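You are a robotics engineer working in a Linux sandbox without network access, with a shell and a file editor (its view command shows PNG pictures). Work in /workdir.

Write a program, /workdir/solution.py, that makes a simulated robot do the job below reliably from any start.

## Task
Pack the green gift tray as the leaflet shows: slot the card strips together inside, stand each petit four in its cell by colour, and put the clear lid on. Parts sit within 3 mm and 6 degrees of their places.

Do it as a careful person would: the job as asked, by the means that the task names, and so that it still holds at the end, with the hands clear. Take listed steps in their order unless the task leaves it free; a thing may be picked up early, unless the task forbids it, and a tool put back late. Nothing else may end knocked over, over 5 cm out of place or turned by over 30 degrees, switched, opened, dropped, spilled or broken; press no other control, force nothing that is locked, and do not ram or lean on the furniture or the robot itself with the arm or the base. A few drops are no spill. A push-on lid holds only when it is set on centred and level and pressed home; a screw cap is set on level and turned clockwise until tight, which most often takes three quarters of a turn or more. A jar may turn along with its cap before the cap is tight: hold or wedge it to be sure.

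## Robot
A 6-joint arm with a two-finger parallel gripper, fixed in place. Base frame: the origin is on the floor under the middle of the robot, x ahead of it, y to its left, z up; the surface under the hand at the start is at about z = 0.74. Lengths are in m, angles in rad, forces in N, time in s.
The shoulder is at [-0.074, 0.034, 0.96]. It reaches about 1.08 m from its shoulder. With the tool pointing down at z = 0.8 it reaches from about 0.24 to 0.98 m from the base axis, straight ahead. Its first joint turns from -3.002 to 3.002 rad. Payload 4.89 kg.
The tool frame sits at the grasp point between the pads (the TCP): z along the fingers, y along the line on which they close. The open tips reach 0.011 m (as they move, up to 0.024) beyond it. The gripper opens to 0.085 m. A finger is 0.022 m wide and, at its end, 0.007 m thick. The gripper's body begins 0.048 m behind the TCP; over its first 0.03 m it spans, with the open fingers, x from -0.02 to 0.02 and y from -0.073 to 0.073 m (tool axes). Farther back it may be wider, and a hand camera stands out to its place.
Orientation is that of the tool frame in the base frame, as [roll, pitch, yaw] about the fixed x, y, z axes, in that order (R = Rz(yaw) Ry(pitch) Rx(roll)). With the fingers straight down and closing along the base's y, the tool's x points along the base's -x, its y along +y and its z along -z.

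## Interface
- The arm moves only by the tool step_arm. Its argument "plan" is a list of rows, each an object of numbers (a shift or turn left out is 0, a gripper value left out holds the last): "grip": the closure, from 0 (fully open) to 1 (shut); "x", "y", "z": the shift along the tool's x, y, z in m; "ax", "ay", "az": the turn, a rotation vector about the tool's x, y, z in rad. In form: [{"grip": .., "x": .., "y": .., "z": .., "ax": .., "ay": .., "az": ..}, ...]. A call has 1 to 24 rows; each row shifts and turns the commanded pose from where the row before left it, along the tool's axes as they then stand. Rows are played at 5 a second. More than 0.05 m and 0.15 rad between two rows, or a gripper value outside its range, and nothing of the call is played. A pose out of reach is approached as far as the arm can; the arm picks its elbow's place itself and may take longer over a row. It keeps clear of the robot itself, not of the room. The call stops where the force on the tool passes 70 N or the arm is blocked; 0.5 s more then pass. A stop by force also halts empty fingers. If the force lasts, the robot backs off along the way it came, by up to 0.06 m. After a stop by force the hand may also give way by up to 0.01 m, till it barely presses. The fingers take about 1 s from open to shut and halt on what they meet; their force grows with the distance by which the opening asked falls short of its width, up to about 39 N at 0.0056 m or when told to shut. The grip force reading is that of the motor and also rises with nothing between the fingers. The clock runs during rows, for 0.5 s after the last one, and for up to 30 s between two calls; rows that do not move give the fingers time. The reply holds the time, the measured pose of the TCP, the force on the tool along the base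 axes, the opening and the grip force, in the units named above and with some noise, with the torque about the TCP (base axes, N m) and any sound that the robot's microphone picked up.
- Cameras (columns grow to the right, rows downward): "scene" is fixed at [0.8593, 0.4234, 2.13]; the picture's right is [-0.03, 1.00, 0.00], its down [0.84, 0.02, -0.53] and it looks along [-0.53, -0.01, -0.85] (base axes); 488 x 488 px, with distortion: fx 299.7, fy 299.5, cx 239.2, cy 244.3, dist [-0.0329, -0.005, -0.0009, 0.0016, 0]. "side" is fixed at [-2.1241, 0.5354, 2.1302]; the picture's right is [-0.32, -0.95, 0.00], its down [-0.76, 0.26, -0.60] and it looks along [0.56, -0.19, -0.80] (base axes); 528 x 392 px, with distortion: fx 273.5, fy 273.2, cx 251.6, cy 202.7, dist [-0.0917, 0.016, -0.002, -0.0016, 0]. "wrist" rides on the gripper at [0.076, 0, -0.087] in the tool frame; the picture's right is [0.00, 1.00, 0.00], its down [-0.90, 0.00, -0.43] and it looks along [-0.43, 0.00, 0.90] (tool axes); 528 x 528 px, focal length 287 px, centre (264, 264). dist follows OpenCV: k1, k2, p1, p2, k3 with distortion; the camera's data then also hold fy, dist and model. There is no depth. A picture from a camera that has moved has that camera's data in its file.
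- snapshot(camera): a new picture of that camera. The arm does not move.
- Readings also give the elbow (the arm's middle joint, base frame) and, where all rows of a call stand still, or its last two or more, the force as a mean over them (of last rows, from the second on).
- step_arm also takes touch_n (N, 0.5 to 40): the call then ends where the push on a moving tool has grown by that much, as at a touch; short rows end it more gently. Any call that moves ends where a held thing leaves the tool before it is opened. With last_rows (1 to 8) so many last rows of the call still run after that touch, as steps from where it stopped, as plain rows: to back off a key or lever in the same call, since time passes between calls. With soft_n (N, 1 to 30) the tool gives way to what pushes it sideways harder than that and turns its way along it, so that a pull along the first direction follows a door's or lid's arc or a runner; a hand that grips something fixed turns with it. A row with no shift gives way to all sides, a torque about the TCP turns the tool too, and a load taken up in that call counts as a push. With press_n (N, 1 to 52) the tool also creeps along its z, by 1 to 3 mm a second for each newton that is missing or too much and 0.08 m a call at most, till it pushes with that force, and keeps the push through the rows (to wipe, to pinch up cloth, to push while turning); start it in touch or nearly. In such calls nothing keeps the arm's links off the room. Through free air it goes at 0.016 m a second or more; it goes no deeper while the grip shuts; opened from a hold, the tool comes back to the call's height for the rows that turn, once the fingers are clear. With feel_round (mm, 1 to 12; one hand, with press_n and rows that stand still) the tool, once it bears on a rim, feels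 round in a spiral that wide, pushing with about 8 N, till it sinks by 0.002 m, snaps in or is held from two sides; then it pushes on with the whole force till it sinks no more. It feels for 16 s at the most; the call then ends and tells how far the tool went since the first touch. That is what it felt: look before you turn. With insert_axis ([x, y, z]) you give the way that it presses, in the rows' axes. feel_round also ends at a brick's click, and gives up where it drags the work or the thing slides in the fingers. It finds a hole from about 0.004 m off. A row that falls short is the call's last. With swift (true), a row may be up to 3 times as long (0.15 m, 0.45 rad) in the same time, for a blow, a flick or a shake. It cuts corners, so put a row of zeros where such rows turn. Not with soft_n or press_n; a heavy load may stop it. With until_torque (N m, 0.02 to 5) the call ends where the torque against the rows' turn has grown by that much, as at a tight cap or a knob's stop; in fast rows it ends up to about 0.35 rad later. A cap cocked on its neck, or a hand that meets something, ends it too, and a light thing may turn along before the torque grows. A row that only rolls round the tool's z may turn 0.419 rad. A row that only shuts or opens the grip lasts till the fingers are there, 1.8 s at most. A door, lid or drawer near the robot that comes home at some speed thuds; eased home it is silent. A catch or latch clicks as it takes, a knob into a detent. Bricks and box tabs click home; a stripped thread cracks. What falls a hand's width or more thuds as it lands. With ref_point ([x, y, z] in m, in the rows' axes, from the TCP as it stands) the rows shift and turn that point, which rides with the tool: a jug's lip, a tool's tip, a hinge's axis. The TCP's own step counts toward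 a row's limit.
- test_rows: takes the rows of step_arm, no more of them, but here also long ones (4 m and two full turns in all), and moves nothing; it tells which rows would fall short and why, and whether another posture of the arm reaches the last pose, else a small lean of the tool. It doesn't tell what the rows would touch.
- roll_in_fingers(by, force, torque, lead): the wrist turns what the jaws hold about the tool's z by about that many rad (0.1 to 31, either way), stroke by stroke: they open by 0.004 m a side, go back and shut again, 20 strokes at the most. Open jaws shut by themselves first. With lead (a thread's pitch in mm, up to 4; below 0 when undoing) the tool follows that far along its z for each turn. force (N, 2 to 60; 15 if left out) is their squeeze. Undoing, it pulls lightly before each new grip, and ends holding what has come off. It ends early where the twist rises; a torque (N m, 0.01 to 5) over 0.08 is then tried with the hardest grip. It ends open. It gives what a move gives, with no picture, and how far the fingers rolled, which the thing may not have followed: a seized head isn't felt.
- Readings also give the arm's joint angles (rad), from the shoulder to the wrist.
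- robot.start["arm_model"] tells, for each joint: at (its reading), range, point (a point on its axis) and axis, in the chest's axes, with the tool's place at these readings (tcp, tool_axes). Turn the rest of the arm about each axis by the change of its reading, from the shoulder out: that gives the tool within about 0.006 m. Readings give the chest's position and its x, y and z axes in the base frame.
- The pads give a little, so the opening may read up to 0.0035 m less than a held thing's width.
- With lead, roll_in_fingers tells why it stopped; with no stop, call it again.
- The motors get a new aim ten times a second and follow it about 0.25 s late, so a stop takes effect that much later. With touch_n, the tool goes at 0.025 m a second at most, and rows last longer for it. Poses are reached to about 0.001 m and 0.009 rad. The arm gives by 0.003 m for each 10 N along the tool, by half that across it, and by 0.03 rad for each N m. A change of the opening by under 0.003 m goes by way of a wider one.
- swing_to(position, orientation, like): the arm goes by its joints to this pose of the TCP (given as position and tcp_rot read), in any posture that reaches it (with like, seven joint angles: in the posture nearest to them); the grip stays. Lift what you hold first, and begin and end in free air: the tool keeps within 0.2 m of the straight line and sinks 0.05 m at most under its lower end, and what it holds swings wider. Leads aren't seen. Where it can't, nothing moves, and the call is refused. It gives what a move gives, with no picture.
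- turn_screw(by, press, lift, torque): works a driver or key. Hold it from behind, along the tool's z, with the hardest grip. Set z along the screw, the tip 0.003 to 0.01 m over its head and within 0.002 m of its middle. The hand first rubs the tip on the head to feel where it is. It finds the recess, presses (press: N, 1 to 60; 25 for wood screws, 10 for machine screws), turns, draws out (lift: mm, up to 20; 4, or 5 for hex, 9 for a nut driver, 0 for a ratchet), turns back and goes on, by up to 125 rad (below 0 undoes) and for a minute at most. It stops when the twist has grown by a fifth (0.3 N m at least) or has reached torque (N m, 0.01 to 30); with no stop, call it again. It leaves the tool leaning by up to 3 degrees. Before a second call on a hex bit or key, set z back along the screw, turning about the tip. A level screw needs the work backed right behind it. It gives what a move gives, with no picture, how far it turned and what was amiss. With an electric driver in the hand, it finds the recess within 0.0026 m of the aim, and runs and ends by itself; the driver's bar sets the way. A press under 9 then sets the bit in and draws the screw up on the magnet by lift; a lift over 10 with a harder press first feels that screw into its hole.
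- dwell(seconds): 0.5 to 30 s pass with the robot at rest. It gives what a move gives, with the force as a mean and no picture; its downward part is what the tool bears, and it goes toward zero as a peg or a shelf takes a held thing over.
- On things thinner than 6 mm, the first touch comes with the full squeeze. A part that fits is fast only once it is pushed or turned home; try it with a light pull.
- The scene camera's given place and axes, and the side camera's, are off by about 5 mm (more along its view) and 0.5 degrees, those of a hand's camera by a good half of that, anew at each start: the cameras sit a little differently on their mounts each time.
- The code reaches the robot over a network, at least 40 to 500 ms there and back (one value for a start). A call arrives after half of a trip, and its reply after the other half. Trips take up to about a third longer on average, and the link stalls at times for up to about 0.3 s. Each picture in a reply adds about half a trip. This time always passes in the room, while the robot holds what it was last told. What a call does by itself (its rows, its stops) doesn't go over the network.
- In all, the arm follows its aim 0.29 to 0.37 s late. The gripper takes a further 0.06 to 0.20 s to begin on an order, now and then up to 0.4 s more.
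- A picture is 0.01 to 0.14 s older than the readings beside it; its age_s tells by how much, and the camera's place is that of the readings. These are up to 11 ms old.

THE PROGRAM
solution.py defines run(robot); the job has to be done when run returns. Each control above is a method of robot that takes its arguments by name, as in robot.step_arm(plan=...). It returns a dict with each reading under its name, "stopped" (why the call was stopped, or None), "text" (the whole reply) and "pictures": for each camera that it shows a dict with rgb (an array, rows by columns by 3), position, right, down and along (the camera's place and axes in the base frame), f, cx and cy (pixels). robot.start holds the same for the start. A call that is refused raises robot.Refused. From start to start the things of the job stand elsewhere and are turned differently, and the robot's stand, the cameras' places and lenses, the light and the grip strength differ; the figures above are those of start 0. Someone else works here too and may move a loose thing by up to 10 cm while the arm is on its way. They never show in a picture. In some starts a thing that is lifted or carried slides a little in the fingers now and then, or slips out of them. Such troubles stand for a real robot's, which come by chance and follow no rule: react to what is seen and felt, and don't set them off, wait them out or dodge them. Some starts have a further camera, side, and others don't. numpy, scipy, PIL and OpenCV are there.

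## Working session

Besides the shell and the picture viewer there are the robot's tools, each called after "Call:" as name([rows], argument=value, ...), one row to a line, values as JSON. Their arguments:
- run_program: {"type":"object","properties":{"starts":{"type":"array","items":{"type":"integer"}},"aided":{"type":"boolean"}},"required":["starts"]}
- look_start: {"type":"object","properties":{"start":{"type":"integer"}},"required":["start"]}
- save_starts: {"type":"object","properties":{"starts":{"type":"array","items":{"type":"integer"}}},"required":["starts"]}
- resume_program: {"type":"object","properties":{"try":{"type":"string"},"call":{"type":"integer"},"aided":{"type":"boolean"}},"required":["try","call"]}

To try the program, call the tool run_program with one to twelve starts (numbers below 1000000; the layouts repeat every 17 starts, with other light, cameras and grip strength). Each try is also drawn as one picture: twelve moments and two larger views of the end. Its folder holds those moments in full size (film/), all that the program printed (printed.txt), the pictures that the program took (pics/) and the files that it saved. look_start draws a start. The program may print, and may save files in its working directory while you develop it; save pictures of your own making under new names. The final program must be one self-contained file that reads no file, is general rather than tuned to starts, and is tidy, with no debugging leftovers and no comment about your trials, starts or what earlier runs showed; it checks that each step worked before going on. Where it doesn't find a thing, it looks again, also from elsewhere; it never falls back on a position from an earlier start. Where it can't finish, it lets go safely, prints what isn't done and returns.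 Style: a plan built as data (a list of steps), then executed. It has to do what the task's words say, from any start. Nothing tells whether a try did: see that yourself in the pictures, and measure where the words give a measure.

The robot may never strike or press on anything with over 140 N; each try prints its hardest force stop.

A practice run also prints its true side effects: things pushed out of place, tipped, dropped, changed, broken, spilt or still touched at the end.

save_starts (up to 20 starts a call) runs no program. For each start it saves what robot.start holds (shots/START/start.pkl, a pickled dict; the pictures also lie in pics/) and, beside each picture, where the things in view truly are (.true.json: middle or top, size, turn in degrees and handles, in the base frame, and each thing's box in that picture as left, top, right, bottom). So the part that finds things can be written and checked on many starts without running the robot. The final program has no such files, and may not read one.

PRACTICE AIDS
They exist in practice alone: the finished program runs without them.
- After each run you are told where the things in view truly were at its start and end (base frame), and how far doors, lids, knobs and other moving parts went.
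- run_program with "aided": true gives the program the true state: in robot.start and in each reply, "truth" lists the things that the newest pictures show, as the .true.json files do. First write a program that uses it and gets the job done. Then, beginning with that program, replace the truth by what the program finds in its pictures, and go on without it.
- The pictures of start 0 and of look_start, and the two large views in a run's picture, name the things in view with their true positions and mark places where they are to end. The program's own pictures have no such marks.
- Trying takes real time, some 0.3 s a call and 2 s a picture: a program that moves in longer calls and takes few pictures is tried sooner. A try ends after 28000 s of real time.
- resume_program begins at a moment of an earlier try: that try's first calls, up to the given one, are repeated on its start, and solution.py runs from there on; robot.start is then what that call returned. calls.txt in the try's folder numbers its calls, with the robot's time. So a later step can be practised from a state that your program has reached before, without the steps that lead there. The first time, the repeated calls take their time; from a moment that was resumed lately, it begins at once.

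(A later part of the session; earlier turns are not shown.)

```bash
cd /workdir; cat src/a_core.py
```

```text
"""Pack the gift tray as the leaflet shows: card strips, petits fours by colour, lid.

A "place" is an array [x, y, z, yaw, pitch, roll]. A "pose" is the place of the TCP, with x the way
the camera looks and z toward the wrist. Lengths are in m, angles in rad.
"""
from collections import namedtuple
from functools import cached_property, lru_cache

import cv2
import numpy as np
from scipy.ndimage import gaussian_filter1d, map_coordinates
from scipy.spatial.transform import Rotation

TABLE = 0.74
TABLE_MIDDLE = np.array([0.35, 0.35])
QUARTER = np.pi / 2
UP = np.array([0.0, 0.0, 1.0])
FIXED = 1e-6                          # the spread of a value that a fit must leave alone

# The hand: the tool's axes in a pose's axes; the camera's place and its right, down and along
# axes (columns) in the tool's.
TOOL_AXES = np.diag([-1.0, 1.0, -1.0])
CAMERA_AT = np.array([0.0763, 0.0, -0.0866])
CAMERA_AXES = np.array([[0.0, -0.9025, -0.4307], [1.0, 0.0, 0.0], [0.0, -0.4307, 0.9025]])
FULL_OPENING = 0.085
TRAVEL_HEIGHT = 0.85

# The tray: half its inner length and width, and the outline of a wall's cross-section
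# as (distance from the inner face, height over the table).
TRAY_HALF = np.array([0.144, 0.048])
WALL = np.array([[0.0, 4.3], [0.0, 23.8], [1.0, 23.8], [2.9, 21.0], [2.9, 4.3]]) / 1000
FLOOR = 0.004
CELL = 0.048

# A strip's place is the middle of its upper edge.
STRIP_LENGTH = {"long": 0.287, "short": 0.095}
STRIP_HEIGHT = 0.026
STRIP_THICKNESS = 0.002
RACK_HALF = np.array([0.156, 0.086])
RACK_HEIGHT = 0.014
RACKED_HEIGHT = 0.032                 # a racked strip's upper edge over the table

# A petit four's place is the middle of the ring piped on its top.
CAKE_COLOURS = ("brown", "pink", "green")
CAKE_WIDTH = 0.032
CAKE_HEIGHT = 0.031
RING_RADIUS = 0.00945

# The lid's place is the middle of the ribbon across its top.
LID_HALF = np.array([0.151, 0.055])
LID_HEIGHT = 0.0434
RIBBON_HALF = (0.009, 0.0533)
BOW_HALF = (0.042, 0.012)
KNOT_WIDTH, KNOT_HEIGHT = 0.022, 0.019

# The leaflet: the strips' places in the tray, and each cell's colour by its middle.
GRID_TOP = FLOOR + STRIP_HEIGHT
STRIPS = [("long", 0.0)] + [("short", k * CELL) for k in range(-2, 3)]
ROWS = {0.02425: ("green", "pink", "brown", "green", "pink", "brown"),
        -0.02425: ("brown", "pink", "green", "brown", "pink", "green")}
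CELLS = {((k - 2.5) * CELL, y): colour for y, row in ROWS.items() for k, colour in enumerate(row)}


class Trouble(Exception):
    """A step did not work out."""


# ---------------------------------------------------------------- geometry

def heading(vector):
    return np.arctan2(vector[1], vector[0])


def nearest_turn(angle, to, period=np.pi):
    """The angle that equals `angle` up to whole periods and is closest to `to`."""
    return to + (angle - to + period / 2) % period - period / 2


def apart(a, b):
    return float(np.hypot(a[0] - b[0], a[1] - b[1]))


def place_at(position, height, yaw=0.0, pitch=0.0, ahead=0.0):
    """A place at a height over a position, or `ahead` of it along the yaw."""
    return np.array([position[0] + ahead * np.cos(yaw), position[1] + ahead * np.sin(yaw),
                     height, yaw, pitch, 0.0])


def place_of(position, axes):
    return np.r_[position, Rotation.from_matrix(axes).as_euler("ZYX")]


def raised(place, by):
    return place + np.array([0, 0, by, 0, 0, 0])


def axes_of(place):
    return Rotation.from_euler("ZYX", np.asarray(place)[..., 3:]).as_matrix()


def to_base(place, points):
    return np.asarray(points, float) @ axes_of(place).T + place[:3]


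def to_local(place, points):
    return (np.asarray(points, float) - place[:3]) @ axes_of(place)


def within(place, *local):
    """The place that has these first coordinates, and zeros for the rest, in the axes of `place`."""
    local = np.r_[local, np.zeros(6 - len(local))]
    return place_of(to_base(place, local[:3]), axes_of(place) @ axes_of(local))


def relative(place, other):
    """The other place in the axes of `place`."""
    return place_of(to_local(place, other[:3]), axes_of(place).T @ axes_of(other))


def tip_reach(opening):
    """How far the fingertips stand beyond the TCP."""
    return 0.024 - 0.013 * (opening / FULL_OPENING) ** 2.7


# ---------------------------------------------------------------- pictures

@lru_cache(maxsize=None)
def clear_of_hand(opening_mm, size, focal):
    """1 for the pixels that the gripper does not cover at this opening."""
    half, tip = opening_mm / 2000, tip_reach(opening_mm / 1000)
    pad = [(x, y, z) for x in (-0.012, 0.012) for y, z in (
        (half - 0.0005, tip + 0.001), (half + 0.0085, tip + 0.001),
        (half + 0.016, tip - 0.02), (half - 0.0005, tip - 0.04))]
    link = [(x, y, z) for x in (-0.021, 0.021) for y, z in (
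        (half + 0.002, tip - 0.04), (half + 0.03, tip - 0.038),
        (half + 0.002, -0.06), (0.075, -0.06))]
    clear = np.ones((size, size), np.uint8)
    clear[int(0.89 * size):] = 0
    for part in (pad, link):
        for side in (-1, 1):
            q = (np.array(part) * [1, side, 1] - CAMERA_AT) @ CAMERA_AXES
            outline = size / 2 + focal * q[:, :2] / q[:, 2:]
            cv2.fillConvexPoly(clear, cv2.convexHull(outline.astype(np.int32)), 0)
    clear[:3] = clear[:, :3] = clear[:, -3:] = 0
    return clear.astype(np.float32)


def sample(image, pixels):
    return map_coordinates(image, [pixels[..., 1], pixels[..., 0]], order=1, mode="nearest")


class View:
    """One picture of the wrist camera, with the camera's and the tool's pose."""

    def __init__(self, picture, opening, offset, mount):
        self.rgb = picture["rgb"].astype(np.float32)
        self.focal = picture["f"]
        self.middle = np.array([picture["cx"], picture["cy"]]) - 0.5
        self.given_axes = Rotation.from_matrix(
            np.stack([picture["right"], picture["down"], picture["along"]], 1)).as_matrix()
        self.given_at = np.array(picture["position"]) - offset
        tool = self.given_axes @ CAMERA_AXES.T
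        self.pose = place_of(self.given_at - tool @ CAMERA_AT, tool @ TOOL_AXES)
        self.clear = clear_of_hand(round(opening * 1000), len(self.rgb), self.focal)
        self.set_mount(mount)

    def set_mount(self, mount):
        """Correct the camera's pose by its shift and turn on the mount."""
        self.at = self.given_at + self.given_axes @ mount[:3]
        self.axes = self.given_axes @ Rotation.from_rotvec(mount[3:]).as_matrix()

    def project(self, points):
        q = (points - self.at) @ self.axes
        return self.middle + self.focal * q[..., :2] / np.maximum(q[..., 2:], 1e-3)

    def sees(self, pixels):
        return sample(self.clear, pixels) > 0.99

    def from_above(self, image, place, half, step):
        """`image` on the xy plane of `place` (columns along its x), and where it is seen."""
        x, y = (np.arange(-n, n + 1) * step for n in np.round(np.divide(half, step)).astype(int))
        grid = np.stack([*np.meshgrid(x, y), np.zeros((len(y), len(x)))], -1)
        pixels = self.project(to_base(place, grid)).astype(np.float32)
        seen = cv2.remap(self.clear, pixels, None, cv2.INTER_LINEAR) > 0.99
        return cv2.remap(image, pixels, None, cv2.INTER_LINEAR), seen

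    @cached_property
    def tint(self):
        """Log ratios red/green and blue/green, and the green level."""
        r, g, b = np.moveaxis(cv2.GaussianBlur(self.rgb, (0, 0), 0.8) + 2, -1, 0)
        return np.log(r / g), np.log(b / g), g

    @cached_property
    def against_table(self):
        """The tint relative to the grey table top."""
        r, b, g = self.tint
        grey = (np.abs(r) < 0.13) & (np.abs(b) < 0.16) & (g > 55) & (self.clear > 0)
        if grey.mean() < 0.01:
            return r, b, g / 120
        return r - np.median(r[grey]), b - np.median(b[grey]), g / np.median(g[grey])

    def mask(self, colour):
        if colour in SHADES:
            return SHADES[colour](*self.against_table).astype(np.float32)
        return COLOURS[colour](*self.tint).astype(np.float32)


COLOURS = {
    "gold": lambda r, b, g: (b < -0.55) & (r > 0.04) & (r < -0.42 * b) & (g > 35),
    "wall": lambda r, b, g: (r < -0.28) & (b < -0.2),
    "wood": lambda r, b, g: (b < -0.24) & (r > -0.43 * b) & (r < -0.95 * b) & (g > 40),
    "red": lambda r, b, g: (r > 0.75) & (b < 0.4),
    "pink": lambda r, b, g: (r > 0.22) & (b > -0.03) & (g > 30),
    "green": lambda r, b, g: (r < -0.03) & (r > -0.42) & (b < -0.3) & (b < 1.5 * r) & (g > 45),
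}
SHADES = {
    "card": lambda r, b, g: (r - b > 0.09) & (r - b < 0.5) & (r > 0.02) & (r < 0.22) & (b < 0) & (g > 0.6),
    "brown": lambda r, b, g: (r > 0.15) & (r < 0.8) & (b > -0.75 * r) & (b < 0.1) & (g < 0.7),
}


def edge_search(image, pixels, normals, reach):
    """Distance along each normal to the steepest rise within `reach` pixels, and its slope."""
    along = np.arange(-reach - 2, reach + 2.01, 0.5)
    across = normals[:, ::-1] * [-1, 1]
    probe = (pixels[:, None, None] + normals[:, None, None] * along[:, None, None]
             + across[:, None, None] * np.arange(-2, 3)[:, None])
    slope = 2 * gaussian_filter1d(sample(image, probe).mean(2), 1.2, axis=1, order=1)
    rows, k = np.arange(len(pixels)), np.argmax(slope[:, 4:-4], 1) + 4
    before, peak, after = slope[rows, k - 1], slope[rows, k], slope[rows, k + 1]
    shift = 0.5 * (before - after) / np.minimum(before - 2 * peak + after, -1e-9)
    return along[k] + 0.5 * np.clip(shift, -1, 1), peak * (peak >= np.maximum(before, after))


class Edges:
    """Those points of a model's outline at `place` that are found as edges in a picture."""

    def __init__(self, view, image, place, points, tangents, rising, reach):
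        pixels, ahead, bright = (view.project(to_base(place, points + 1e-3 * way))
                                 for way in (0, tangents, rising))
        normals = (ahead - pixels)[:, ::-1] * [-1, 1]
        normals /= np.linalg.norm(normals, axis=1, keepdims=True)
        normals *= np.sign(((bright - pixels) * normals).sum(1, keepdims=True))
        shift, slope = edge_search(image, pixels, normals, reach)
        found = pixels + normals * shift[:, None]
        seen = view.sees(pixels) & view.sees(found + 3 * normals) & view.sees(found - 3 * normals)
        good = seen & (slope > 3)
        self.seen = seen.sum()
        self.points, self.found, self.normals = points[good], found[good], normals[good]

    def misfit(self, view, place):
        """Pixels between the found edges and those of the model at `place`."""
        return ((view.project(to_base(place, self.points)) - self.found) * self.normals).sum(1)


def solve(errors, state, scale, expected, spread):
    """Least squares that discounts errors above `scale`, with a prior on the state."""
    prior = 1 / np.asarray(spread, float) ** 2
    for round_ in range(7):
        now = errors(state)
        slopes = np.stack([errors(state + 1e-6 * e) - now for e in np.eye(len(state))], 1) / 1e-6
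        weighted = slopes.T / (1 + (now / (scale * max(4 - round_, 1))) ** 2)
        state = state - np.linalg.solve(weighted @ slopes + np.diag(prior),
                                        weighted @ now + prior * (state - expected))
    return state


def fit_outline(views, match, place, spread, reaches):
    """Move a place till its outline lies on the edges that match(view, place, reach) finds.

    Gives the place, the outline's points that then agree, and their share of those in view.
    """
    def errors(q):
        return np.concatenate([edges.misfit(view, q) for view, edges in zip(views, matches)])

    expected = place
    for reach in reaches:
        matches = [match(view, place, reach) for view in views]
        place = solve(errors, place, max(reach / 5, 0.6), expected, spread)
    agreeing = np.concatenate([edges.points for edges in matches])[np.abs(errors(place)) < 1.1]
    return place, agreeing, len(agreeing) / max(sum(edges.seen for edges in matches), 1)


def mosaic(views, layer, place, half, step):
    """The mean of layer(view) over the views, seen from above; 0 where no view shows it."""
    total = count = 0
    for view in views:
        image, seen = view.from_above(layer(view), place, half, step)
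        total, count = total + image * seen, count + seen
    return (total / np.maximum(count, 1)).astype(np.float32)


def best_match(layers, shapes, size, centre, step, yaws):
    """The place at which shapes(x, y), one weight map for each layer, score highest."""
    n = int(size / step)
    x, y = np.meshgrid(*[np.arange(-n, n + 1) * step] * 2)
    best = (-np.inf, None)
    for yaw in yaws:
        c, s = np.cos(yaw), np.sin(yaw)
        score = sum(cv2.filter2D(layer, -1, weights.astype(np.float32), borderType=cv2.BORDER_CONSTANT)
                    for layer, weights in zip(layers, shapes(c * x + s * y, c * y - s * x)))
        _, top, _, cell = cv2.minMaxLoc(score)
        if top > best[0]:
            shift = (np.array(cell) - np.array(score.shape[::-1]) // 2) * step
            best = (top, place_at(centre[:2] + shift, centre[2], yaw))
    return best


def box(x, y, half_x, half_y):
    return (np.abs(x) <= half_x) & (np.abs(y) <= half_y)


def share(region):
    return region / region.sum()


# ---------------------------------------------------------------- the tray

def tray_shapes(x, y):
    inside, wall, around = (box(x, y, *TRAY_HALF + grow) for grow in (-0.002, 0.008, 0.035))
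    beyond = share(around & ~box(x, y, *TRAY_HALF + 0.015))
    return share(inside) - beyond, share(wall & ~box(x, y, *TRAY_HALF - 0.006)) - beyond


def find_tray(views, centre, half):
    """The tray's rough place from its gold floor within green walls, or None."""
    plane, step = place_at(centre, TABLE + 0.01), 0.004
    layers = [mosaic(views, lambda v: v.mask(colour), plane, (half, half), step)
              for colour in ("gold", "wall")]
    score, tray = best_match(layers, tray_shapes, 0.2, plane, step, np.radians(np.arange(0, 180, 3)))
    return place_at(tray, TABLE, nearest_turn(tray[3], heading(tray) - QUARTER)) if score > 0.35 else None


def wall_outline(eye, half, section, spots, ways):
    """Points on the outlines of four walls as an eye sees them, their tangents and bright sides."""
    outline = []
    for axis in (0, 1):
        normal, tangent = np.eye(3)[axis], np.eye(3)[1 - axis]
        for side in (-1, 1):
            bearing = (section[:, 0] + half[axis] - side * eye[axis]) / (eye[2] - section[:, 1])
            for outward in ways:
                corner = section[np.argmax(outward * bearing)]
                start = normal * side * (half[axis] + corner[0]) + corner[1] * UP
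                outline += [(start + spot * tangent, tangent, normal * side * outward) for spot in spots[axis]]
    return np.moveaxis(outline, 1, 0)


def match_tray(view, tray, reach):
    spots = np.r_[-36:-13:2, 14:37:2] / 1000, np.linspace(-0.13, 0.13, 40)
    outline = wall_outline(to_local(tray, view.at), TRAY_HALF, WALL, spots, (1, -1))
    return Edges(view, view.rgb[..., 0] - 0.55 * view.rgb[..., 1], tray, *outline, reach)


def fit_tray(view, tray):
    """The tray's exact place from one view and a rough place, or None."""
    tray, points, agreed = fit_outline([view], match_tray, tray, [0.02, 0.02, FIXED, 0.2, FIXED, FIXED],
                                       (10, 6, 3, 2))
    at_ends = np.abs(points[:, 0]) > 0.14
    log('fit_tray', round(agreed, 2), at_ends.sum(), (~at_ends).sum())  #DBG
    good = agreed > 0.35 and min(at_ends.sum(), (~at_ends).sum()) >= 14
    return place_at(tray, TABLE, tray[3]) if good else None


def fit_mount(views, tray):
    """The camera's error on its mount and the tray's place from views all round, and the worst misfit."""
    def errors(q):
        for view in views:
            view.set_mount(q[:6])
        return [edges.misfit(view, q[6:12]) + q[12] for view, edges in zip(views, matches)]

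    state = expected = np.r_[np.zeros(6), tray, 0.0]
    for reach, height_spread in ((9, 1e-5), (6, 1e-5), (4, 1e-4), (3, 3e-4), (2, 3e-4)):
        for view in views:
            view.set_mount(state[:6])
        matches = [match_tray(view, state[6:12], reach) for view in views]
        state = solve(lambda q: np.concatenate(errors(q)), state, reach / 5, expected,
                      [0.002] * 3 + [0.004] * 3 + [1, 1, height_spread, 1, FIXED, FIXED, 0.1])
    worst = max(np.percentile(np.abs(e), 60) if len(e) > 40 else np.inf for e in errors(state))
    return state[:6], place_at(state[6:8], TABLE, state[9]), worst
```

```bash
cd /workdir; cat src/b_find.py src/b_fallen.py
```

```text
# ---------------------------------------------------------------- the card strips

def rack_shapes(x, y):
    inside = box(x, y, *RACK_HALF)
    return [share(inside) - share(box(x, y, *np.add(RACK_HALF, 0.025)) & ~inside)]


def find_rack(views, centre, half):
    """The rough place of the wooden rack, or None."""
    plane, step = place_at(centre, TABLE + RACK_HEIGHT), 0.004
    wood = mosaic(views, lambda v: v.mask("wood"), plane, (half, half), step)
    score, rack = best_match([wood], rack_shapes, 0.21, plane, step, np.radians(np.arange(0, 180, 2)))
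    return place_at(rack, TABLE, nearest_turn(rack[3], heading(rack))) if score > 0.45 else None


def match_rack(view, rack, reach):
    spots = [np.linspace(-0.9, 0.9, 30) * half for half in RACK_HALF[::-1]]
    outline = wall_outline(to_local(rack, view.at), RACK_HALF, np.array([[0, 0], [0, RACK_HEIGHT]]), spots, (1,))
    return Edges(view, 100 * (view.tint[1] - view.tint[0]), rack, *outline, reach)


def fit_rack(view, rack):
    """The rack's exact place from one view and a rough place, or None."""
    rack, _, agreed = fit_outline([view], match_rack, rack, [0.02, 0.02, FIXED, 0.2, FIXED, FIXED], (8, 5, 3))
    log('fit_rack', round(agreed, 2))  #DBG
    return place_at(rack, TABLE, rack[3]) if agreed > 0.5 else None


def card_lines(view, place, half, step):
    """From above: how much a thin line along x is brighter than both its sides."""
    blue, seen = view.from_above(np.log(view.rgb[..., 2] + 10), place, half, step)
    blue = cv2.GaussianBlur(blue, (0, 0), 0.0005 / step)
    aside = round(0.0035 / step)
    sides = np.maximum(np.roll(blue, aside, 0), np.roll(blue, -aside, 0))
    return (blue - sides) * seen


def find_strips(view, rack):
    """The kinds and rough places of the strips that stand in the rack."""
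    plane, step = raised(rack, RACKED_HEIGHT), 0.001
    lines = card_lines(view, plane, RACK_HALF + (0.025, 0.01), step)
    bright = (cv2.blur(lines, (7, 1)) > 0.28).astype(np.uint8)
    bright = cv2.morphologyEx(bright, cv2.MORPH_CLOSE, np.ones((1, 21), np.uint8))
    count, labels = cv2.connectedComponents(cv2.dilate(bright, np.ones((2, 1), np.uint8)))
    strips = []
    for label in range(1, count):
        y, x = (np.array(np.nonzero(labels == label)).T - np.array(lines.shape) // 2).T * step
        for kind, length in STRIP_LENGTH.items():
            if abs(np.ptp(x) - length) < 0.15 * length:
                slope, side = np.polyfit(x, y, 1)
                middle = (x.min() + x.max()) / 2
                strips.append((kind, within(plane, middle, side + slope * middle, 0, np.arctan(slope))))
    return strips


def peak(values):
    """The index of the highest value, to a fraction of a step."""
    k = int(np.clip(np.argmax(values), 1, len(values) - 2))
    before, top, after = values[k - 1:k + 2]
    return k + np.clip(0.5 * (before - after) / min(before - 2 * top + after, -1e-9), -1, 1)


def fit_line(view, strip, half, leeway):
    """A standing strip's place, shifted sideways and turned onto its bright upper edge, or None."""
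    step = 0.0005
    for aside in (leeway, 0.007):
        lines = card_lines(view, strip, (half - 0.005, aside), step)
        x = (np.arange(lines.shape[1]) - lines.shape[1] // 2) * step
        spots = np.array([(x[part].mean(), (peak(lines[:, part].mean(1)) - len(lines) // 2) * step)
                          for part in np.array_split(np.arange(len(x)), 10)
                          if lines[:, part].mean(1).max() > 0.1])
        if len(spots) < 5:
            return None
        side, slope = solve(lambda q: (q[0] + q[1] * spots[:, 0] - spots[:, 1]) / 5e-4,
                            np.array([np.median(spots[:, 1]), 0]), 1, 0.0, [1, 1])
        strip = within(strip, 0, side, 0, np.arctan(slope))
    return strip


def fit_end(view, strip, kind):
    """A standing strip's place, shifted along its x till its near end is where that is seen, or None."""
    step = 0.00025
    blue, _ = view.from_above(view.rgb[..., 2], within(strip, -STRIP_LENGTH[kind] / 2), (0.011, 0.004), step)
    middle = len(blue) // 2
    line = blue[middle - 2:middle + 3].mean(0) - blue[[0, 1, 2, -3, -2, -1]].mean(0)
    rise = gaussian_filter1d(line, 0.0007 / step, order=1)
    log('fit_end', round(float(rise.max()), 1), mm((peak(rise) - len(rise) // 2) * step))  #DBG
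    return within(strip, (peak(rise) - len(rise) // 2) * step) if rise.max() > 2 else None


# ---------------------------------------------------------------- the petits fours

def summits(score, least, step):
    """Local maxima at least 25 mm apart, as (x, y) from the map's middle, the highest first."""
    score, found = score.copy(), []
    while score.max() > least:
        cell = np.unravel_index(score.argmax(), score.shape)
        found.append((np.array(cell) - np.array(score.shape) // 2)[::-1] * step)
        cv2.circle(score, (int(cell[1]), int(cell[0])), round(0.025 / step), -1.0, -1)
    return found


def find_cakes(view, plane, half):
    """Upright petits fours with their tops near a plane, by the ring and dot: colours and rough places."""
    step = 0.001
    radius = np.hypot(*np.mgrid[-13:14, -13:14]) * step
    disc = share((radius < 0.0132).astype(np.float32))
    pattern = ((radius < 0.0044) | (np.abs(radius - RING_RADIUS) < 0.001)).astype(np.float32)
    pattern = cv2.GaussianBlur(pattern, (0, 0), 1.0)
    pattern = pattern - (pattern * disc).sum()
    pattern *= disc / np.sqrt((pattern ** 2 * disc).sum())

    def mean(image):
        return cv2.filter2D(view.from_above(image, plane, half, step)[0], -1, disc)

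    level, seen = view.from_above(np.log(view.rgb[..., 1] + 10), plane, half, step)
    level -= level.mean()
    spread = cv2.filter2D(level ** 2, -1, disc) - cv2.filter2D(level, -1, disc) ** 2
    match = cv2.filter2D(level, -1, pattern) / np.sqrt(np.maximum(spread, 0) + 0.05 ** 2)
    match *= cv2.filter2D(seen.astype(np.float32), -1, disc, borderType=cv2.BORDER_CONSTANT) > 0.97
    pink, green = mean(view.mask("pink")), mean(view.mask("green"))
    scores = {"pink": -match * (pink > 0.6), "green": -match * (green > 0.35), "brown": 0.8 * match * (green < 0.2)}
    return [(colour, within(plane, *spot))
            for colour, score in scores.items() for spot in summits(score, 0.4, step)]


def fit_ring(views, colour, cake, height_spread, tilt_spread=FIXED):
    """A petit four's exact place from close views of its ring, or None."""
    angle = np.linspace(0, 2 * np.pi, 36, endpoint=False)
    out = np.stack([np.cos(angle), np.sin(angle), 0 * angle], 1)
    tangents = np.cross(UP, out)
    outline = (np.r_[out * (RING_RADIUS - 0.001), out * (RING_RADIUS + 0.001)],
               np.r_[tangents, tangents], np.r_[out, -out])

    def match(view, place, reach):
        return Edges(view, view.rgb[..., 1] * (1 if colour == "brown" else -1), place, *outline, reach)

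    cake, points, agreed = fit_outline(views, match, cake, [0.01, 0.01, height_spread, FIXED, tilt_spread, FIXED],
                                       (3, 3, 2))
    fit_ring.last = agreed  #DBG
    return cake if agreed > 0.5 and len(points) > 30 * len(views) else None


def read_cells(view, tray):
    """The cells that are not empty: the colour and offset of what stands there, or None for anything else."""
    tops, cells = raised(tray, FLOOR + CAKE_HEIGHT), {}
    found = find_cakes(view, tops, TRAY_HALF + 0.015)
    for cell in CELLS:
        gold, _ = view.from_above(view.mask("gold"), within(tray, *cell, FLOOR), (0.007, 0.007), 0.001)
        if gold.mean() < 0.6:
            cells[cell] = None
        for colour, rough in found:
            cake = fit_ring([view], colour, rough, FIXED) if apart(rough, within(tops, *cell)) < 0.012 else None
            if cake is not None:
                cells[cell] = colour, to_local(tray, cake[:3])[:2] - cell
    return cells


# ---------------------------------------------------------------- the lid

def ribbon_shapes(x, y):
    cross = box(x, y, *RIBBON_HALF) | box(x, y, *BOW_HALF)
    return [share(cross) - 2 * share(box(x, y, 0.07, 0.075) & ~cross)]


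def find_lid(views, centre, half):
    """The rough place of the clear lid from the cross of its red ribbon and bow, or None."""
    plane, step = place_at(centre, TABLE + LID_HEIGHT + 0.004), 0.003
    red = mosaic(views, lambda v: v.mask("red"), plane, (half, half), step)
    score, lid = best_match([red], ribbon_shapes, 0.105, plane, step, np.radians(np.arange(0, 180, 3)))
    return place_at(lid, TABLE + LID_HEIGHT, nearest_turn(lid[3], heading(lid) - QUARTER)) if score > 0.3 else None


def match_lid(view, lid, reach):
    outline = [([side * RIBBON_HALF[0], y, 0], [0, 1, 0], [-side, 0, 0])
               for side in (-1, 1) for y in np.r_[-49:-28:2, 29:50:2] / 1000]
    outline += [([x, side * RIBBON_HALF[1], 0], [1, 0, 0], [0, -side, 0])
                for side in (-1, 1) for x in np.linspace(-0.006, 0.006, 9)]
    return Edges(view, view.rgb[..., 0] - view.rgb[..., 1], lid, *np.moveaxis(outline, 1, 0), reach)


def fit_lid(views, lid, height_spread=FIXED, tilt_spread=FIXED):
    """The lid's exact place from the edges of the ribbon across its top, or None."""
    lid, points, agreed = fit_outline(views, match_lid, lid, [0.02, 0.02, height_spread, 0.2, FIXED, tilt_spread],
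                                      (8, 5, 3, 2))
    log('fit_lid', round(agreed, 2), len(points))  #DBG
    return lid if agreed > 0.6 and len(points) > 20 * len(views) else None


# ---------------------------------------------------------------- things that have fallen
# A fallen thing's place is its middle, with z toward what should be its top. Its "body" is a set
# of points on it, with their normals and the layer of evidence that each is scored on.

Block = namedtuple("Block", "place half radius")      # an upright, rounded box; the place is on its top


def strip_body(kind):
    """Both faces of a strip (layer 0) and a margin round it (layer 1)."""
    half, high = STRIP_LENGTH[kind] / 2, STRIP_HEIGHT / 2
    along = np.linspace(-1, 1, 16 if kind == "short" else 24) * (half - 0.001)
    face = [(x, z) for x in along for z in np.linspace(-1, 1, 6) * (high - 0.001)]
    margin = [(x, side * (high + 0.0015)) for x in along for side in (-1, 1)]
    margin += [(side * (half + 0.0015), z) for z in np.linspace(-high, high, 8) for side in (-1, 1)]
    points = np.array([(x, side * STRIP_THICKNESS / 2, z) for x, z in face + margin for side in (-1, 1)])
    return points, np.sign(points * [0, 1, 0]), np.repeat([0] * len(face) + [1] * len(margin), 2)


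def cake_body():
    """A petit four's icing (layer 0), paper cup (1), piping (2) and the icing between the piping (3)."""
    def circle(radius, z, count, normal, layer):
        out = [np.array([np.cos(a), np.sin(a), 0]) for a in np.linspace(0, 2 * np.pi, count, endpoint=False)]
        return [(radius * o + (z - CAKE_HEIGHT / 2) * UP, o if normal is None else normal, layer) for o in out]

    parts = [circle(0.0155, z / 1000, 28, None, 0) for z in (13.5, 17.2, 21, 24.7, 28.5)]
    parts += [circle(0.0157, z / 1000, 28, None, 1) for z in (1, 4.5, 7.5, 10.5)]
    parts += [circle(radius / 1000, 0, count, -UP, 1) for radius, count in ((4, 8), (9, 18), (13.5, 28))]
    parts += [circle(radius / 1000, 0.0303, count, UP, 3) for radius, count in ((6.5, 14), (13, 24))]
    parts += [circle(0.002, 0.0325, 6, UP, 2), circle(RING_RADIUS, CAKE_HEIGHT, 20, UP, 2)]
    return tuple(np.array(column) for column in zip(*sum(parts, [])))


def evidence(view, kind, known):
    """For each layer of a thing's body, how each pixel speaks for or against it; 0 on known things."""
    free = view.clear.copy()
    for block in known:
        ring = [np.sign(way) * block.half + way * (block.radius + 0.001) for way in
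                (np.array([np.cos(a), np.sin(a)]) for a in np.linspace(0.3, 0.3 + 2 * np.pi, 13))]
        corners = [(*xy, z) for xy in ring for z in (0, -STRIP_HEIGHT - 0.004 * (kind in CAKE_COLOURS))]
        cv2.fillConvexPoly(free, cv2.convexHull(view.project(to_base(block.place, corners)).astype(np.int32)), 0)
    card, wall = view.mask("card"), view.mask("wall")
    if kind in STRIP_LENGTH:
        layers = [2 * card - 1 + wall, -2 * card]
    else:
        icing, cup = view.mask(kind), view.mask("brown")
        piping = {"brown": card, "pink": view.mask("red"), "green": cup}[kind]
        against = (1 - np.maximum.reduce([card, wall, icing, cup, piping]))
        between = np.minimum(icing, 1 - piping)
        layers = [icing - against, cup - against, 2 * piping - against, between - 26 / 19 * piping - against]
    return np.stack([cv2.GaussianBlur(layer, (0, 0), 0.8) * free for layer in layers])


def agreement(views, evidences, body, places):
    """For each place: the evidence on a body there, averaged over the body as the views see it."""
    points, normals, layer = body
    axes = axes_of(places).transpose(0, 2, 1)
    points, normals = places[:, None, :3] + points @ axes, normals @ axes
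    total = 0
    for view, layers in zip(views, evidences):
        rays = view.at - points
        facing = np.maximum((rays * normals).sum(-1) / np.linalg.norm(rays, axis=-1), 0)
        column, row = np.moveaxis(np.clip(view.project(points) + 0.5, 0, len(view.rgb) - 1).astype(int), 2, 0)
        total = total + (facing * layers[layer, row, column]).mean(1)
    return total / len(views)


def evolve(score, places, turn, chance):
    """The best place, and its score, found by scattering ever closer round the best ones so far."""
    for round_ in range(24):
        scores = np.concatenate([score(part) for part in np.array_split(places, len(places) // 300 + 1)])
        best = places[np.argsort(-scores)[:max(60 - 5 * round_, 8)]]
        brood = np.repeat(best, 600 // len(best), 0)
        change = chance.normal(size=brood.shape) * chance.random((len(brood), 1)) * 0.87 ** round_
        axes = Rotation.from_euler("ZYX", brood[:, 3:]) * Rotation.from_rotvec(change[:, 3:] * turn)
        places = np.r_[best, np.c_[brood[:, :3] + 0.01 * change[:, :3], axes.as_euler("ZYX")]]
    return best[0], scores.max()


def fit_fallen(views, kind, known, centre, reach):
    """The likeliest place of a thing that is none of the known ones, and how well it agrees."""
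    evidences = [evidence(view, kind, known) for view in views]
    plane, step, is_strip = place_at(centre, TABLE + 0.02), 0.002, kind in STRIP_LENGTH
    signs = mosaic(views, lambda v: evidences[views.index(v)][:2].max(0), plane, (reach, reach), step)
    spots = np.argwhere(cv2.blur(signs, (2, 2) if is_strip else (7, 7)) > 0.35)[:, ::-1] - len(signs) // 2
    if not len(spots):
        return plane, 0.0
    chance, count = np.random.default_rng(0), 12000
    places = np.c_[plane[:2] + step * spots[chance.integers(len(spots), size=count)],
                   TABLE + chance.uniform(0, 0.05, count), Rotation.random(count, chance).as_euler("ZYX")]
    if is_strip:
        places[:, 4] *= 0.03 / STRIP_LENGTH[kind]
        body, turn = strip_body(kind), np.array([0.4, 0.02, 0.02]) / [1, *[STRIP_LENGTH[kind]] * 2]
    else:
        body, turn = cake_body(), 0.6
    lowest = TABLE + (0 if is_strip else 0.014)
    place, score = evolve(lambda q: agreement(views, evidences, body, q) - 10 * np.maximum(lowest - q[:, 2], 0),
                          places, turn, chance)
    return (right_way_up(views, kind, place) if is_strip else place), score


def right_way_up(views, kind, strip):
    """The strip's place, turned over if need be so that its slots open on the proper edge."""
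    slots = [0.0] if kind == "short" else [x for other, x in STRIPS if other == "short"]
    points = np.array([(x + dx, 0, z if kind == "long" else -z) for x in slots
                       for dx in np.linspace(-0.003, 0.003, 7) for z in np.linspace(0.003, 0.011, 5)])
    ways = strip, within(strip, 0, 0, 0, 0, 0, np.pi)
    card = [sum(sample(view.mask("card"), view.project(to_base(way, points))).mean() for view in views) for way in ways]
    log('slots', card)  #DBG
    return ways[int(np.argmin(card))]
```

```bash
cd /workdir; cat src/c_arm.py src/z_dev.py
```

```text
# ---------------------------------------------------------------- the arm

class Arm:
    """Moves the tool by absolute poses, grips, and looks through the wrist camera."""

    def __init__(self, robot):
        self.robot, self.reading = robot, robot.start
        self.pivot = np.array(robot.start["arm_model"]["point"][0][:2])
        self.aim = self.pose
        self.offset = robot.start["pictures"]["wrist"]["position"] - to_base(self.aim, TOOL_AXES @ CAMERA_AT)
        self.mount = np.zeros(6)

    @property
    def pose(self):
        axes = Rotation.from_euler("xyz", self.reading["tcp_rot"]).as_matrix() @ TOOL_AXES
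        pose = place_of(self.reading["position"], axes)
        pose[3] = nearest_turn(pose[3], self.polar(pose)[1], 2 * np.pi)
        return pose

    @property
    def opening(self):
        return self.reading["gripper_width"]

    def polar(self, point):
        """Distance and bearing from the first joint's axis."""
        return apart(point, self.pivot), heading(np.subtract(point[:2], self.pivot))

    def in_range(self, pose):
        """The pose with its yaw within the last joint's range."""
        bearing = self.polar(pose)[1]
        turn = np.clip(nearest_turn(pose[3] - bearing, 0, 2 * np.pi), -2.95, 2.95)
        return np.r_[pose[:3], bearing + turn, pose[4:]]

    def leaning_out(self, pose, about=0.0):
        """The pose, its fingers tipped outward round a point so far beyond the TCP if the reach needs it."""
        distance, bearing = self.polar(pose)
        lacking = distance - 0.095 - np.sqrt(0.8 ** 2 - (max(pose[2], TRAVEL_HEIGHT) - 0.718) ** 2)
        lean = np.arcsin(np.clip(lacking / 0.24, 0, 0.45))
        axes = Rotation.from_rotvec(lean * np.array([np.sin(bearing), -np.cos(bearing), 0])).as_matrix() @ axes_of(pose)
        return place_of(to_base(pose, -about * UP) + about * axes[:, 2], axes)

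    def way(self, start, end, stride):
        """Poses from one to another, swinging round the first joint's axis."""
        start, end = (np.r_[self.polar(pose), pose[2:]] for pose in (start, end))
        change = end - start
        length = np.linalg.norm(change[:3] * [1, max(start[0], end[0]), 1])
        count = int(np.ceil(max(length / stride, np.abs(change[3:]).sum() / 0.13, 1)))
        return [np.r_[self.pivot + p[0] * np.array([np.cos(p[1]), np.sin(p[1])]), p[2:]]
                for p in np.linspace(start, end, count + 1)[1:]]

    def follow(self, poses, **options):
        """Play rows through the poses; tells whether a touch that was asked for ended them."""
        for first in range(0, len(poses), 24):
            rows = []
            for pose in poses[first:first + 24]:
                axes = axes_of(self.aim) @ TOOL_AXES
                turn = Rotation.from_matrix(axes.T @ axes_of(pose) @ TOOL_AXES).as_rotvec()
                change = np.r_[(pose[:3] - self.aim[:3]) @ axes, turn]
                rows.append(dict(zip(("x", "y", "z", "ax", "ay", "az"), change.tolist())))
                self.aim = pose
            self.reading = self.robot.step_arm(plan=rows, **options)
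            stop = self.reading["stopped"]
            if stop and "as was asked" in stop:
                return True
            if stop or "out of reach" in self.reading["text"]:
                self.aim = self.pose
                raise Trouble(stop or "a pose is out of reach")
        return False

    def move(self, goal, stride=0.04, exact=False, by_way_of=()):
        """Go through free air to a pose, and correct what is left over."""
        goal = self.in_range(goal)
        corners, poses = [self.aim, *by_way_of, goal], []
        for start, end in zip(corners, corners[1:]):
            if np.abs(end - start).max() > 0.0002:
                poses += self.way(start, end, stride) + [end]
        self.follow(poses + [goal])
        error = self.pose - goal
        off = np.abs(error) > np.repeat((0.0011, 0.007) if exact else (0.004, 0.02), 3)
        if off.any():
            self.aim = goal + error * off
            self.follow(self.way(self.aim, goal, stride) + [goal] * 2)

    def travel(self, goal, stride=0.04, exact=False, height=TRAVEL_HEIGHT):
        """Like move, but up first, then across above everything on the table, then down."""
        goal = self.in_range(goal)
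        far = apart(self.aim, goal) > 0.01 or np.abs(self.aim - goal)[3:].max() > 0.1
        corners = [raised(pose, max(height - pose[2], 0)) for pose in (self.aim, goal)]
        self.move(goal, stride, exact, corners if far else ())

    def rise(self, height, stride=0.02):
        if self.aim[2] < height:
            self.move(raised(self.aim, height - self.aim[2]), stride)

    def feel(self, shift, force, stride=0.003):
        """Go along a straight shift till the push grows by `force`; tells how much of it is left."""
        start, length = self.aim, np.linalg.norm(shift)
        way = np.r_[shift / length, 0, 0, 0]
        if not self.follow(self.way(start, start + way * length, stride), touch_n=force):
            return 0.0
        gone = (self.pose - start) @ way
        self.aim = start + way * gone
        return max(length - gone, 0.0001)

    def grip(self, opening):
        closure = float(np.clip(1 - opening / FULL_OPENING, 0, 1))
        self.reading = self.robot.step_arm(plan=[{"grip": closure}, {"z": 0.0}, {"z": 0.0}])

    def look(self):
        picture = self.robot.snapshot(camera="wrist")["pictures"]["wrist"]
        return View(picture, self.opening, self.offset, self.mount)


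# ---------------------------------------------------------------- choosing a grip

# A grip that "lands" goes on till the fingertips touch what the thing lies on.
Grip = namedtuple("Grip", "pose opening width merit lands", defaults=(0.0, False))


def grip_at(tips, left, up, opening, width, merit=0.0, lands=False):
    """The grip with the fingertips' middle at a point, closing along `left`, the wrist toward `up`."""
    up = up - left * (up @ left)
    up = up / np.linalg.norm(up)
    pose = place_of(tips + up * tip_reach(width), np.stack([np.cross(left, up), left, up], 1))
    return Grip(pose, opening, width, merit, lands)


@lru_cache(maxsize=None)
def hand_points(opening):
    """Points on the fingers, the gripper's body and the camera, in a pose's axes."""
    tip, half = -tip_reach(0), opening / 2
    levels = [(tip + z, 0.011, half, half + thick) for z, thick in
              ((0, 0.0075), (0.005, 0.008), (0.01, 0.009), (0.015, 0.012), (0.02, 0.016), (0.03, 0.022))]
    levels += [(0.015, 0.021, half, half + 0.03), (0.048, 0.021, 0, 0.073), (0.08, 0.045, 0, 0.073)]
    points = [(x, side * y, z) for z, wide, inner, outer in levels for side in (-1, 1)
              for x in np.linspace(-wide, wide, 7) for y in np.linspace(inner, outer, 3)]
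    return np.array(points + [(x, y, 0.075) for x in (-0.1, -0.06) for y in (-0.025, 0.025)])


def room(grip, blocks):
    """The least distance between the open hand at a grip and the blocks."""
    points = to_base(grip.pose, hand_points(grip.opening) + (0.003 * grip.lands + tip_reach(0) - tip_reach(grip.width)) * UP)
    least = np.inf
    for block in blocks:
        local = to_local(block.place, points)
        out = np.abs(local[:, :2]) - block.half
        aside = np.hypot(*np.maximum(out, 0).T) + np.minimum(out.max(1), 0) - block.radius
        least = min(least, np.maximum(aside, local[:, 2]).min())
    return least


def best_grip(grips, blocks):
    """The grip with the most merit and room, or None where the hand fits nowhere."""
    rated = [(room(grip, blocks), grip) for grip in grips if axes_of(grip.pose)[2, 2] > 0.55]
    rated = [(4 * min(space, 0.003) + grip.merit, grip) for space, grip in rated if space > 0.0004]
    return max(rated, key=lambda pair: pair[0], default=(0, None))[1]


def squared(inside):
    """A thing's place in a pose's axes, once the shutting fingers have centred it and turned it square."""
    axes = axes_of(inside)
    side = axes[:, np.argmax(np.abs(axes[1]))]
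    turn = Rotation.from_rotvec(np.cross(side * np.sign(side[1]), [0, 1, 0]))
    return place_of(inside[:3] * [1, abs(inside[1]) > 0.011, 1], turn.as_matrix() @ axes)


def along_strip(kind):
    last = STRIP_LENGTH[kind] / 2 - 0.0115
    return np.linspace(-last, last, 5 if kind == "short" else 17)


def face_grips(kind, strip, edge, bearing):
    """Pinches of a fallen strip's faces from its upper (1) or lower (-1) edge."""
    along, _, up = (axes_of(strip) * edge).T
    for way in (along, -along):
        frame = place_of(np.zeros(3), np.stack([way, np.cross(up, way), up], 1))
        frame[5] -= np.clip(frame[5], -0.2, 0.2)
        for x in along_strip(kind):
            for depth in (0.006, 0.009, 0.013):
                tips = strip[:3] + x * along + (STRIP_HEIGHT / 2 - depth) * up
                merit = depth - 0.02 * abs(x) + 0.001 * np.cos(frame[3] - bearing)
                yield grip_at(tips, *axes_of(frame).T[1:], 0.014, STRIP_THICKNESS, merit)


def edge_grips(kind, strip):
    """Grips across a lying strip's height, with its upper edge to the hand's left."""
    along, normal, left = axes_of(strip).T
    up = normal * np.sign(normal[2])
    return [grip_at(strip[:3] + x * along - 0.001 * up, left, up, STRIP_HEIGHT + 2 * gap, STRIP_HEIGHT,
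                    2 * gap - 0.03 * abs(x), lands=True) for x in along_strip(kind) for gap in (0.002, 0.0035, 0.005)]


def cake_grips(middle, axis, bearing):
    """Grips from above on a petit four whose axis has any direction."""
    steep, ahead = abs(axis[2]), heading(axis)
    across = [(bearing + turn, -0.002 * abs(turn)) for turn in np.radians(np.arange(-90, 91, 10))]
    high = middle + np.sign(axis[2]) * axis * CAKE_HEIGHT / 2
    top = np.r_[middle[:2] + (high - middle)[:2] * steep, high[2]]
    sides = [(top, np.array([-np.sin(yaw), np.cos(yaw), 0]), merit)
             for yaw, merit in (across if steep > 0.95 else [(ahead, 0.0)])]
    if steep < 0.5:
        sides.append((middle + UP * CAKE_WIDTH / 2, axis, -0.008))
    return [grip_at(point - depth * UP, left, UP, CAKE_WIDTH + 2 * gap, CAKE_WIDTH, merit + depth + gap)
            for point, left, merit in sides for depth in (0.0035, 0.006, 0.01, 0.014) for gap in (0.003, 0.006)
            if point[2] - depth > TABLE + 0.0115]


def mm(v):
    return None if v is None else np.round(np.asarray(v, float) * 1000, 1).tolist()


def log(*a):
    with open('log.txt', 'a') as f:
        print(*a, file=f)


class Recorder:
    def __init__(s, robot):
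        s.r, s.start, s.n, s.Refused = robot, robot.start, 0, robot.Refused
        import pickle
        pickle.dump({k: v for k, v in robot.start.items() if k != 'pictures'}, open('start.pkl', 'wb'))

    def __getattr__(s, name):
        def call(**k):
            s.n += 1
            r = getattr(s.r, name)(**k)
            if name == 'snapshot':
                log('  #%d pic' % s.n)
            elif 'position' in r:
                extra = r['text'].split('\n')
                extra = [l for l in extra if not any(l.startswith(x) for x in ('clock', 'position', 'tcp_rot', 'force', 'torque', 'gripper_width', 'grasp_force', 'joint angles', 'elbow', 'chest', 'joints allow'))]
                o = {a: b for a, b in k.items() if a != 'plan'}
                log('  #%d t%.1f n%d' % (s.n, r['clock'], len(k.get('plan', []))), o or '', mm(r['position']), r['tcp_rot'], 'F', r['force'], 'T', r['torque'], 'w', r['gripper_width'], r['grasp_force'], ' '.join(extra)[:200])
            return r
        return call
```

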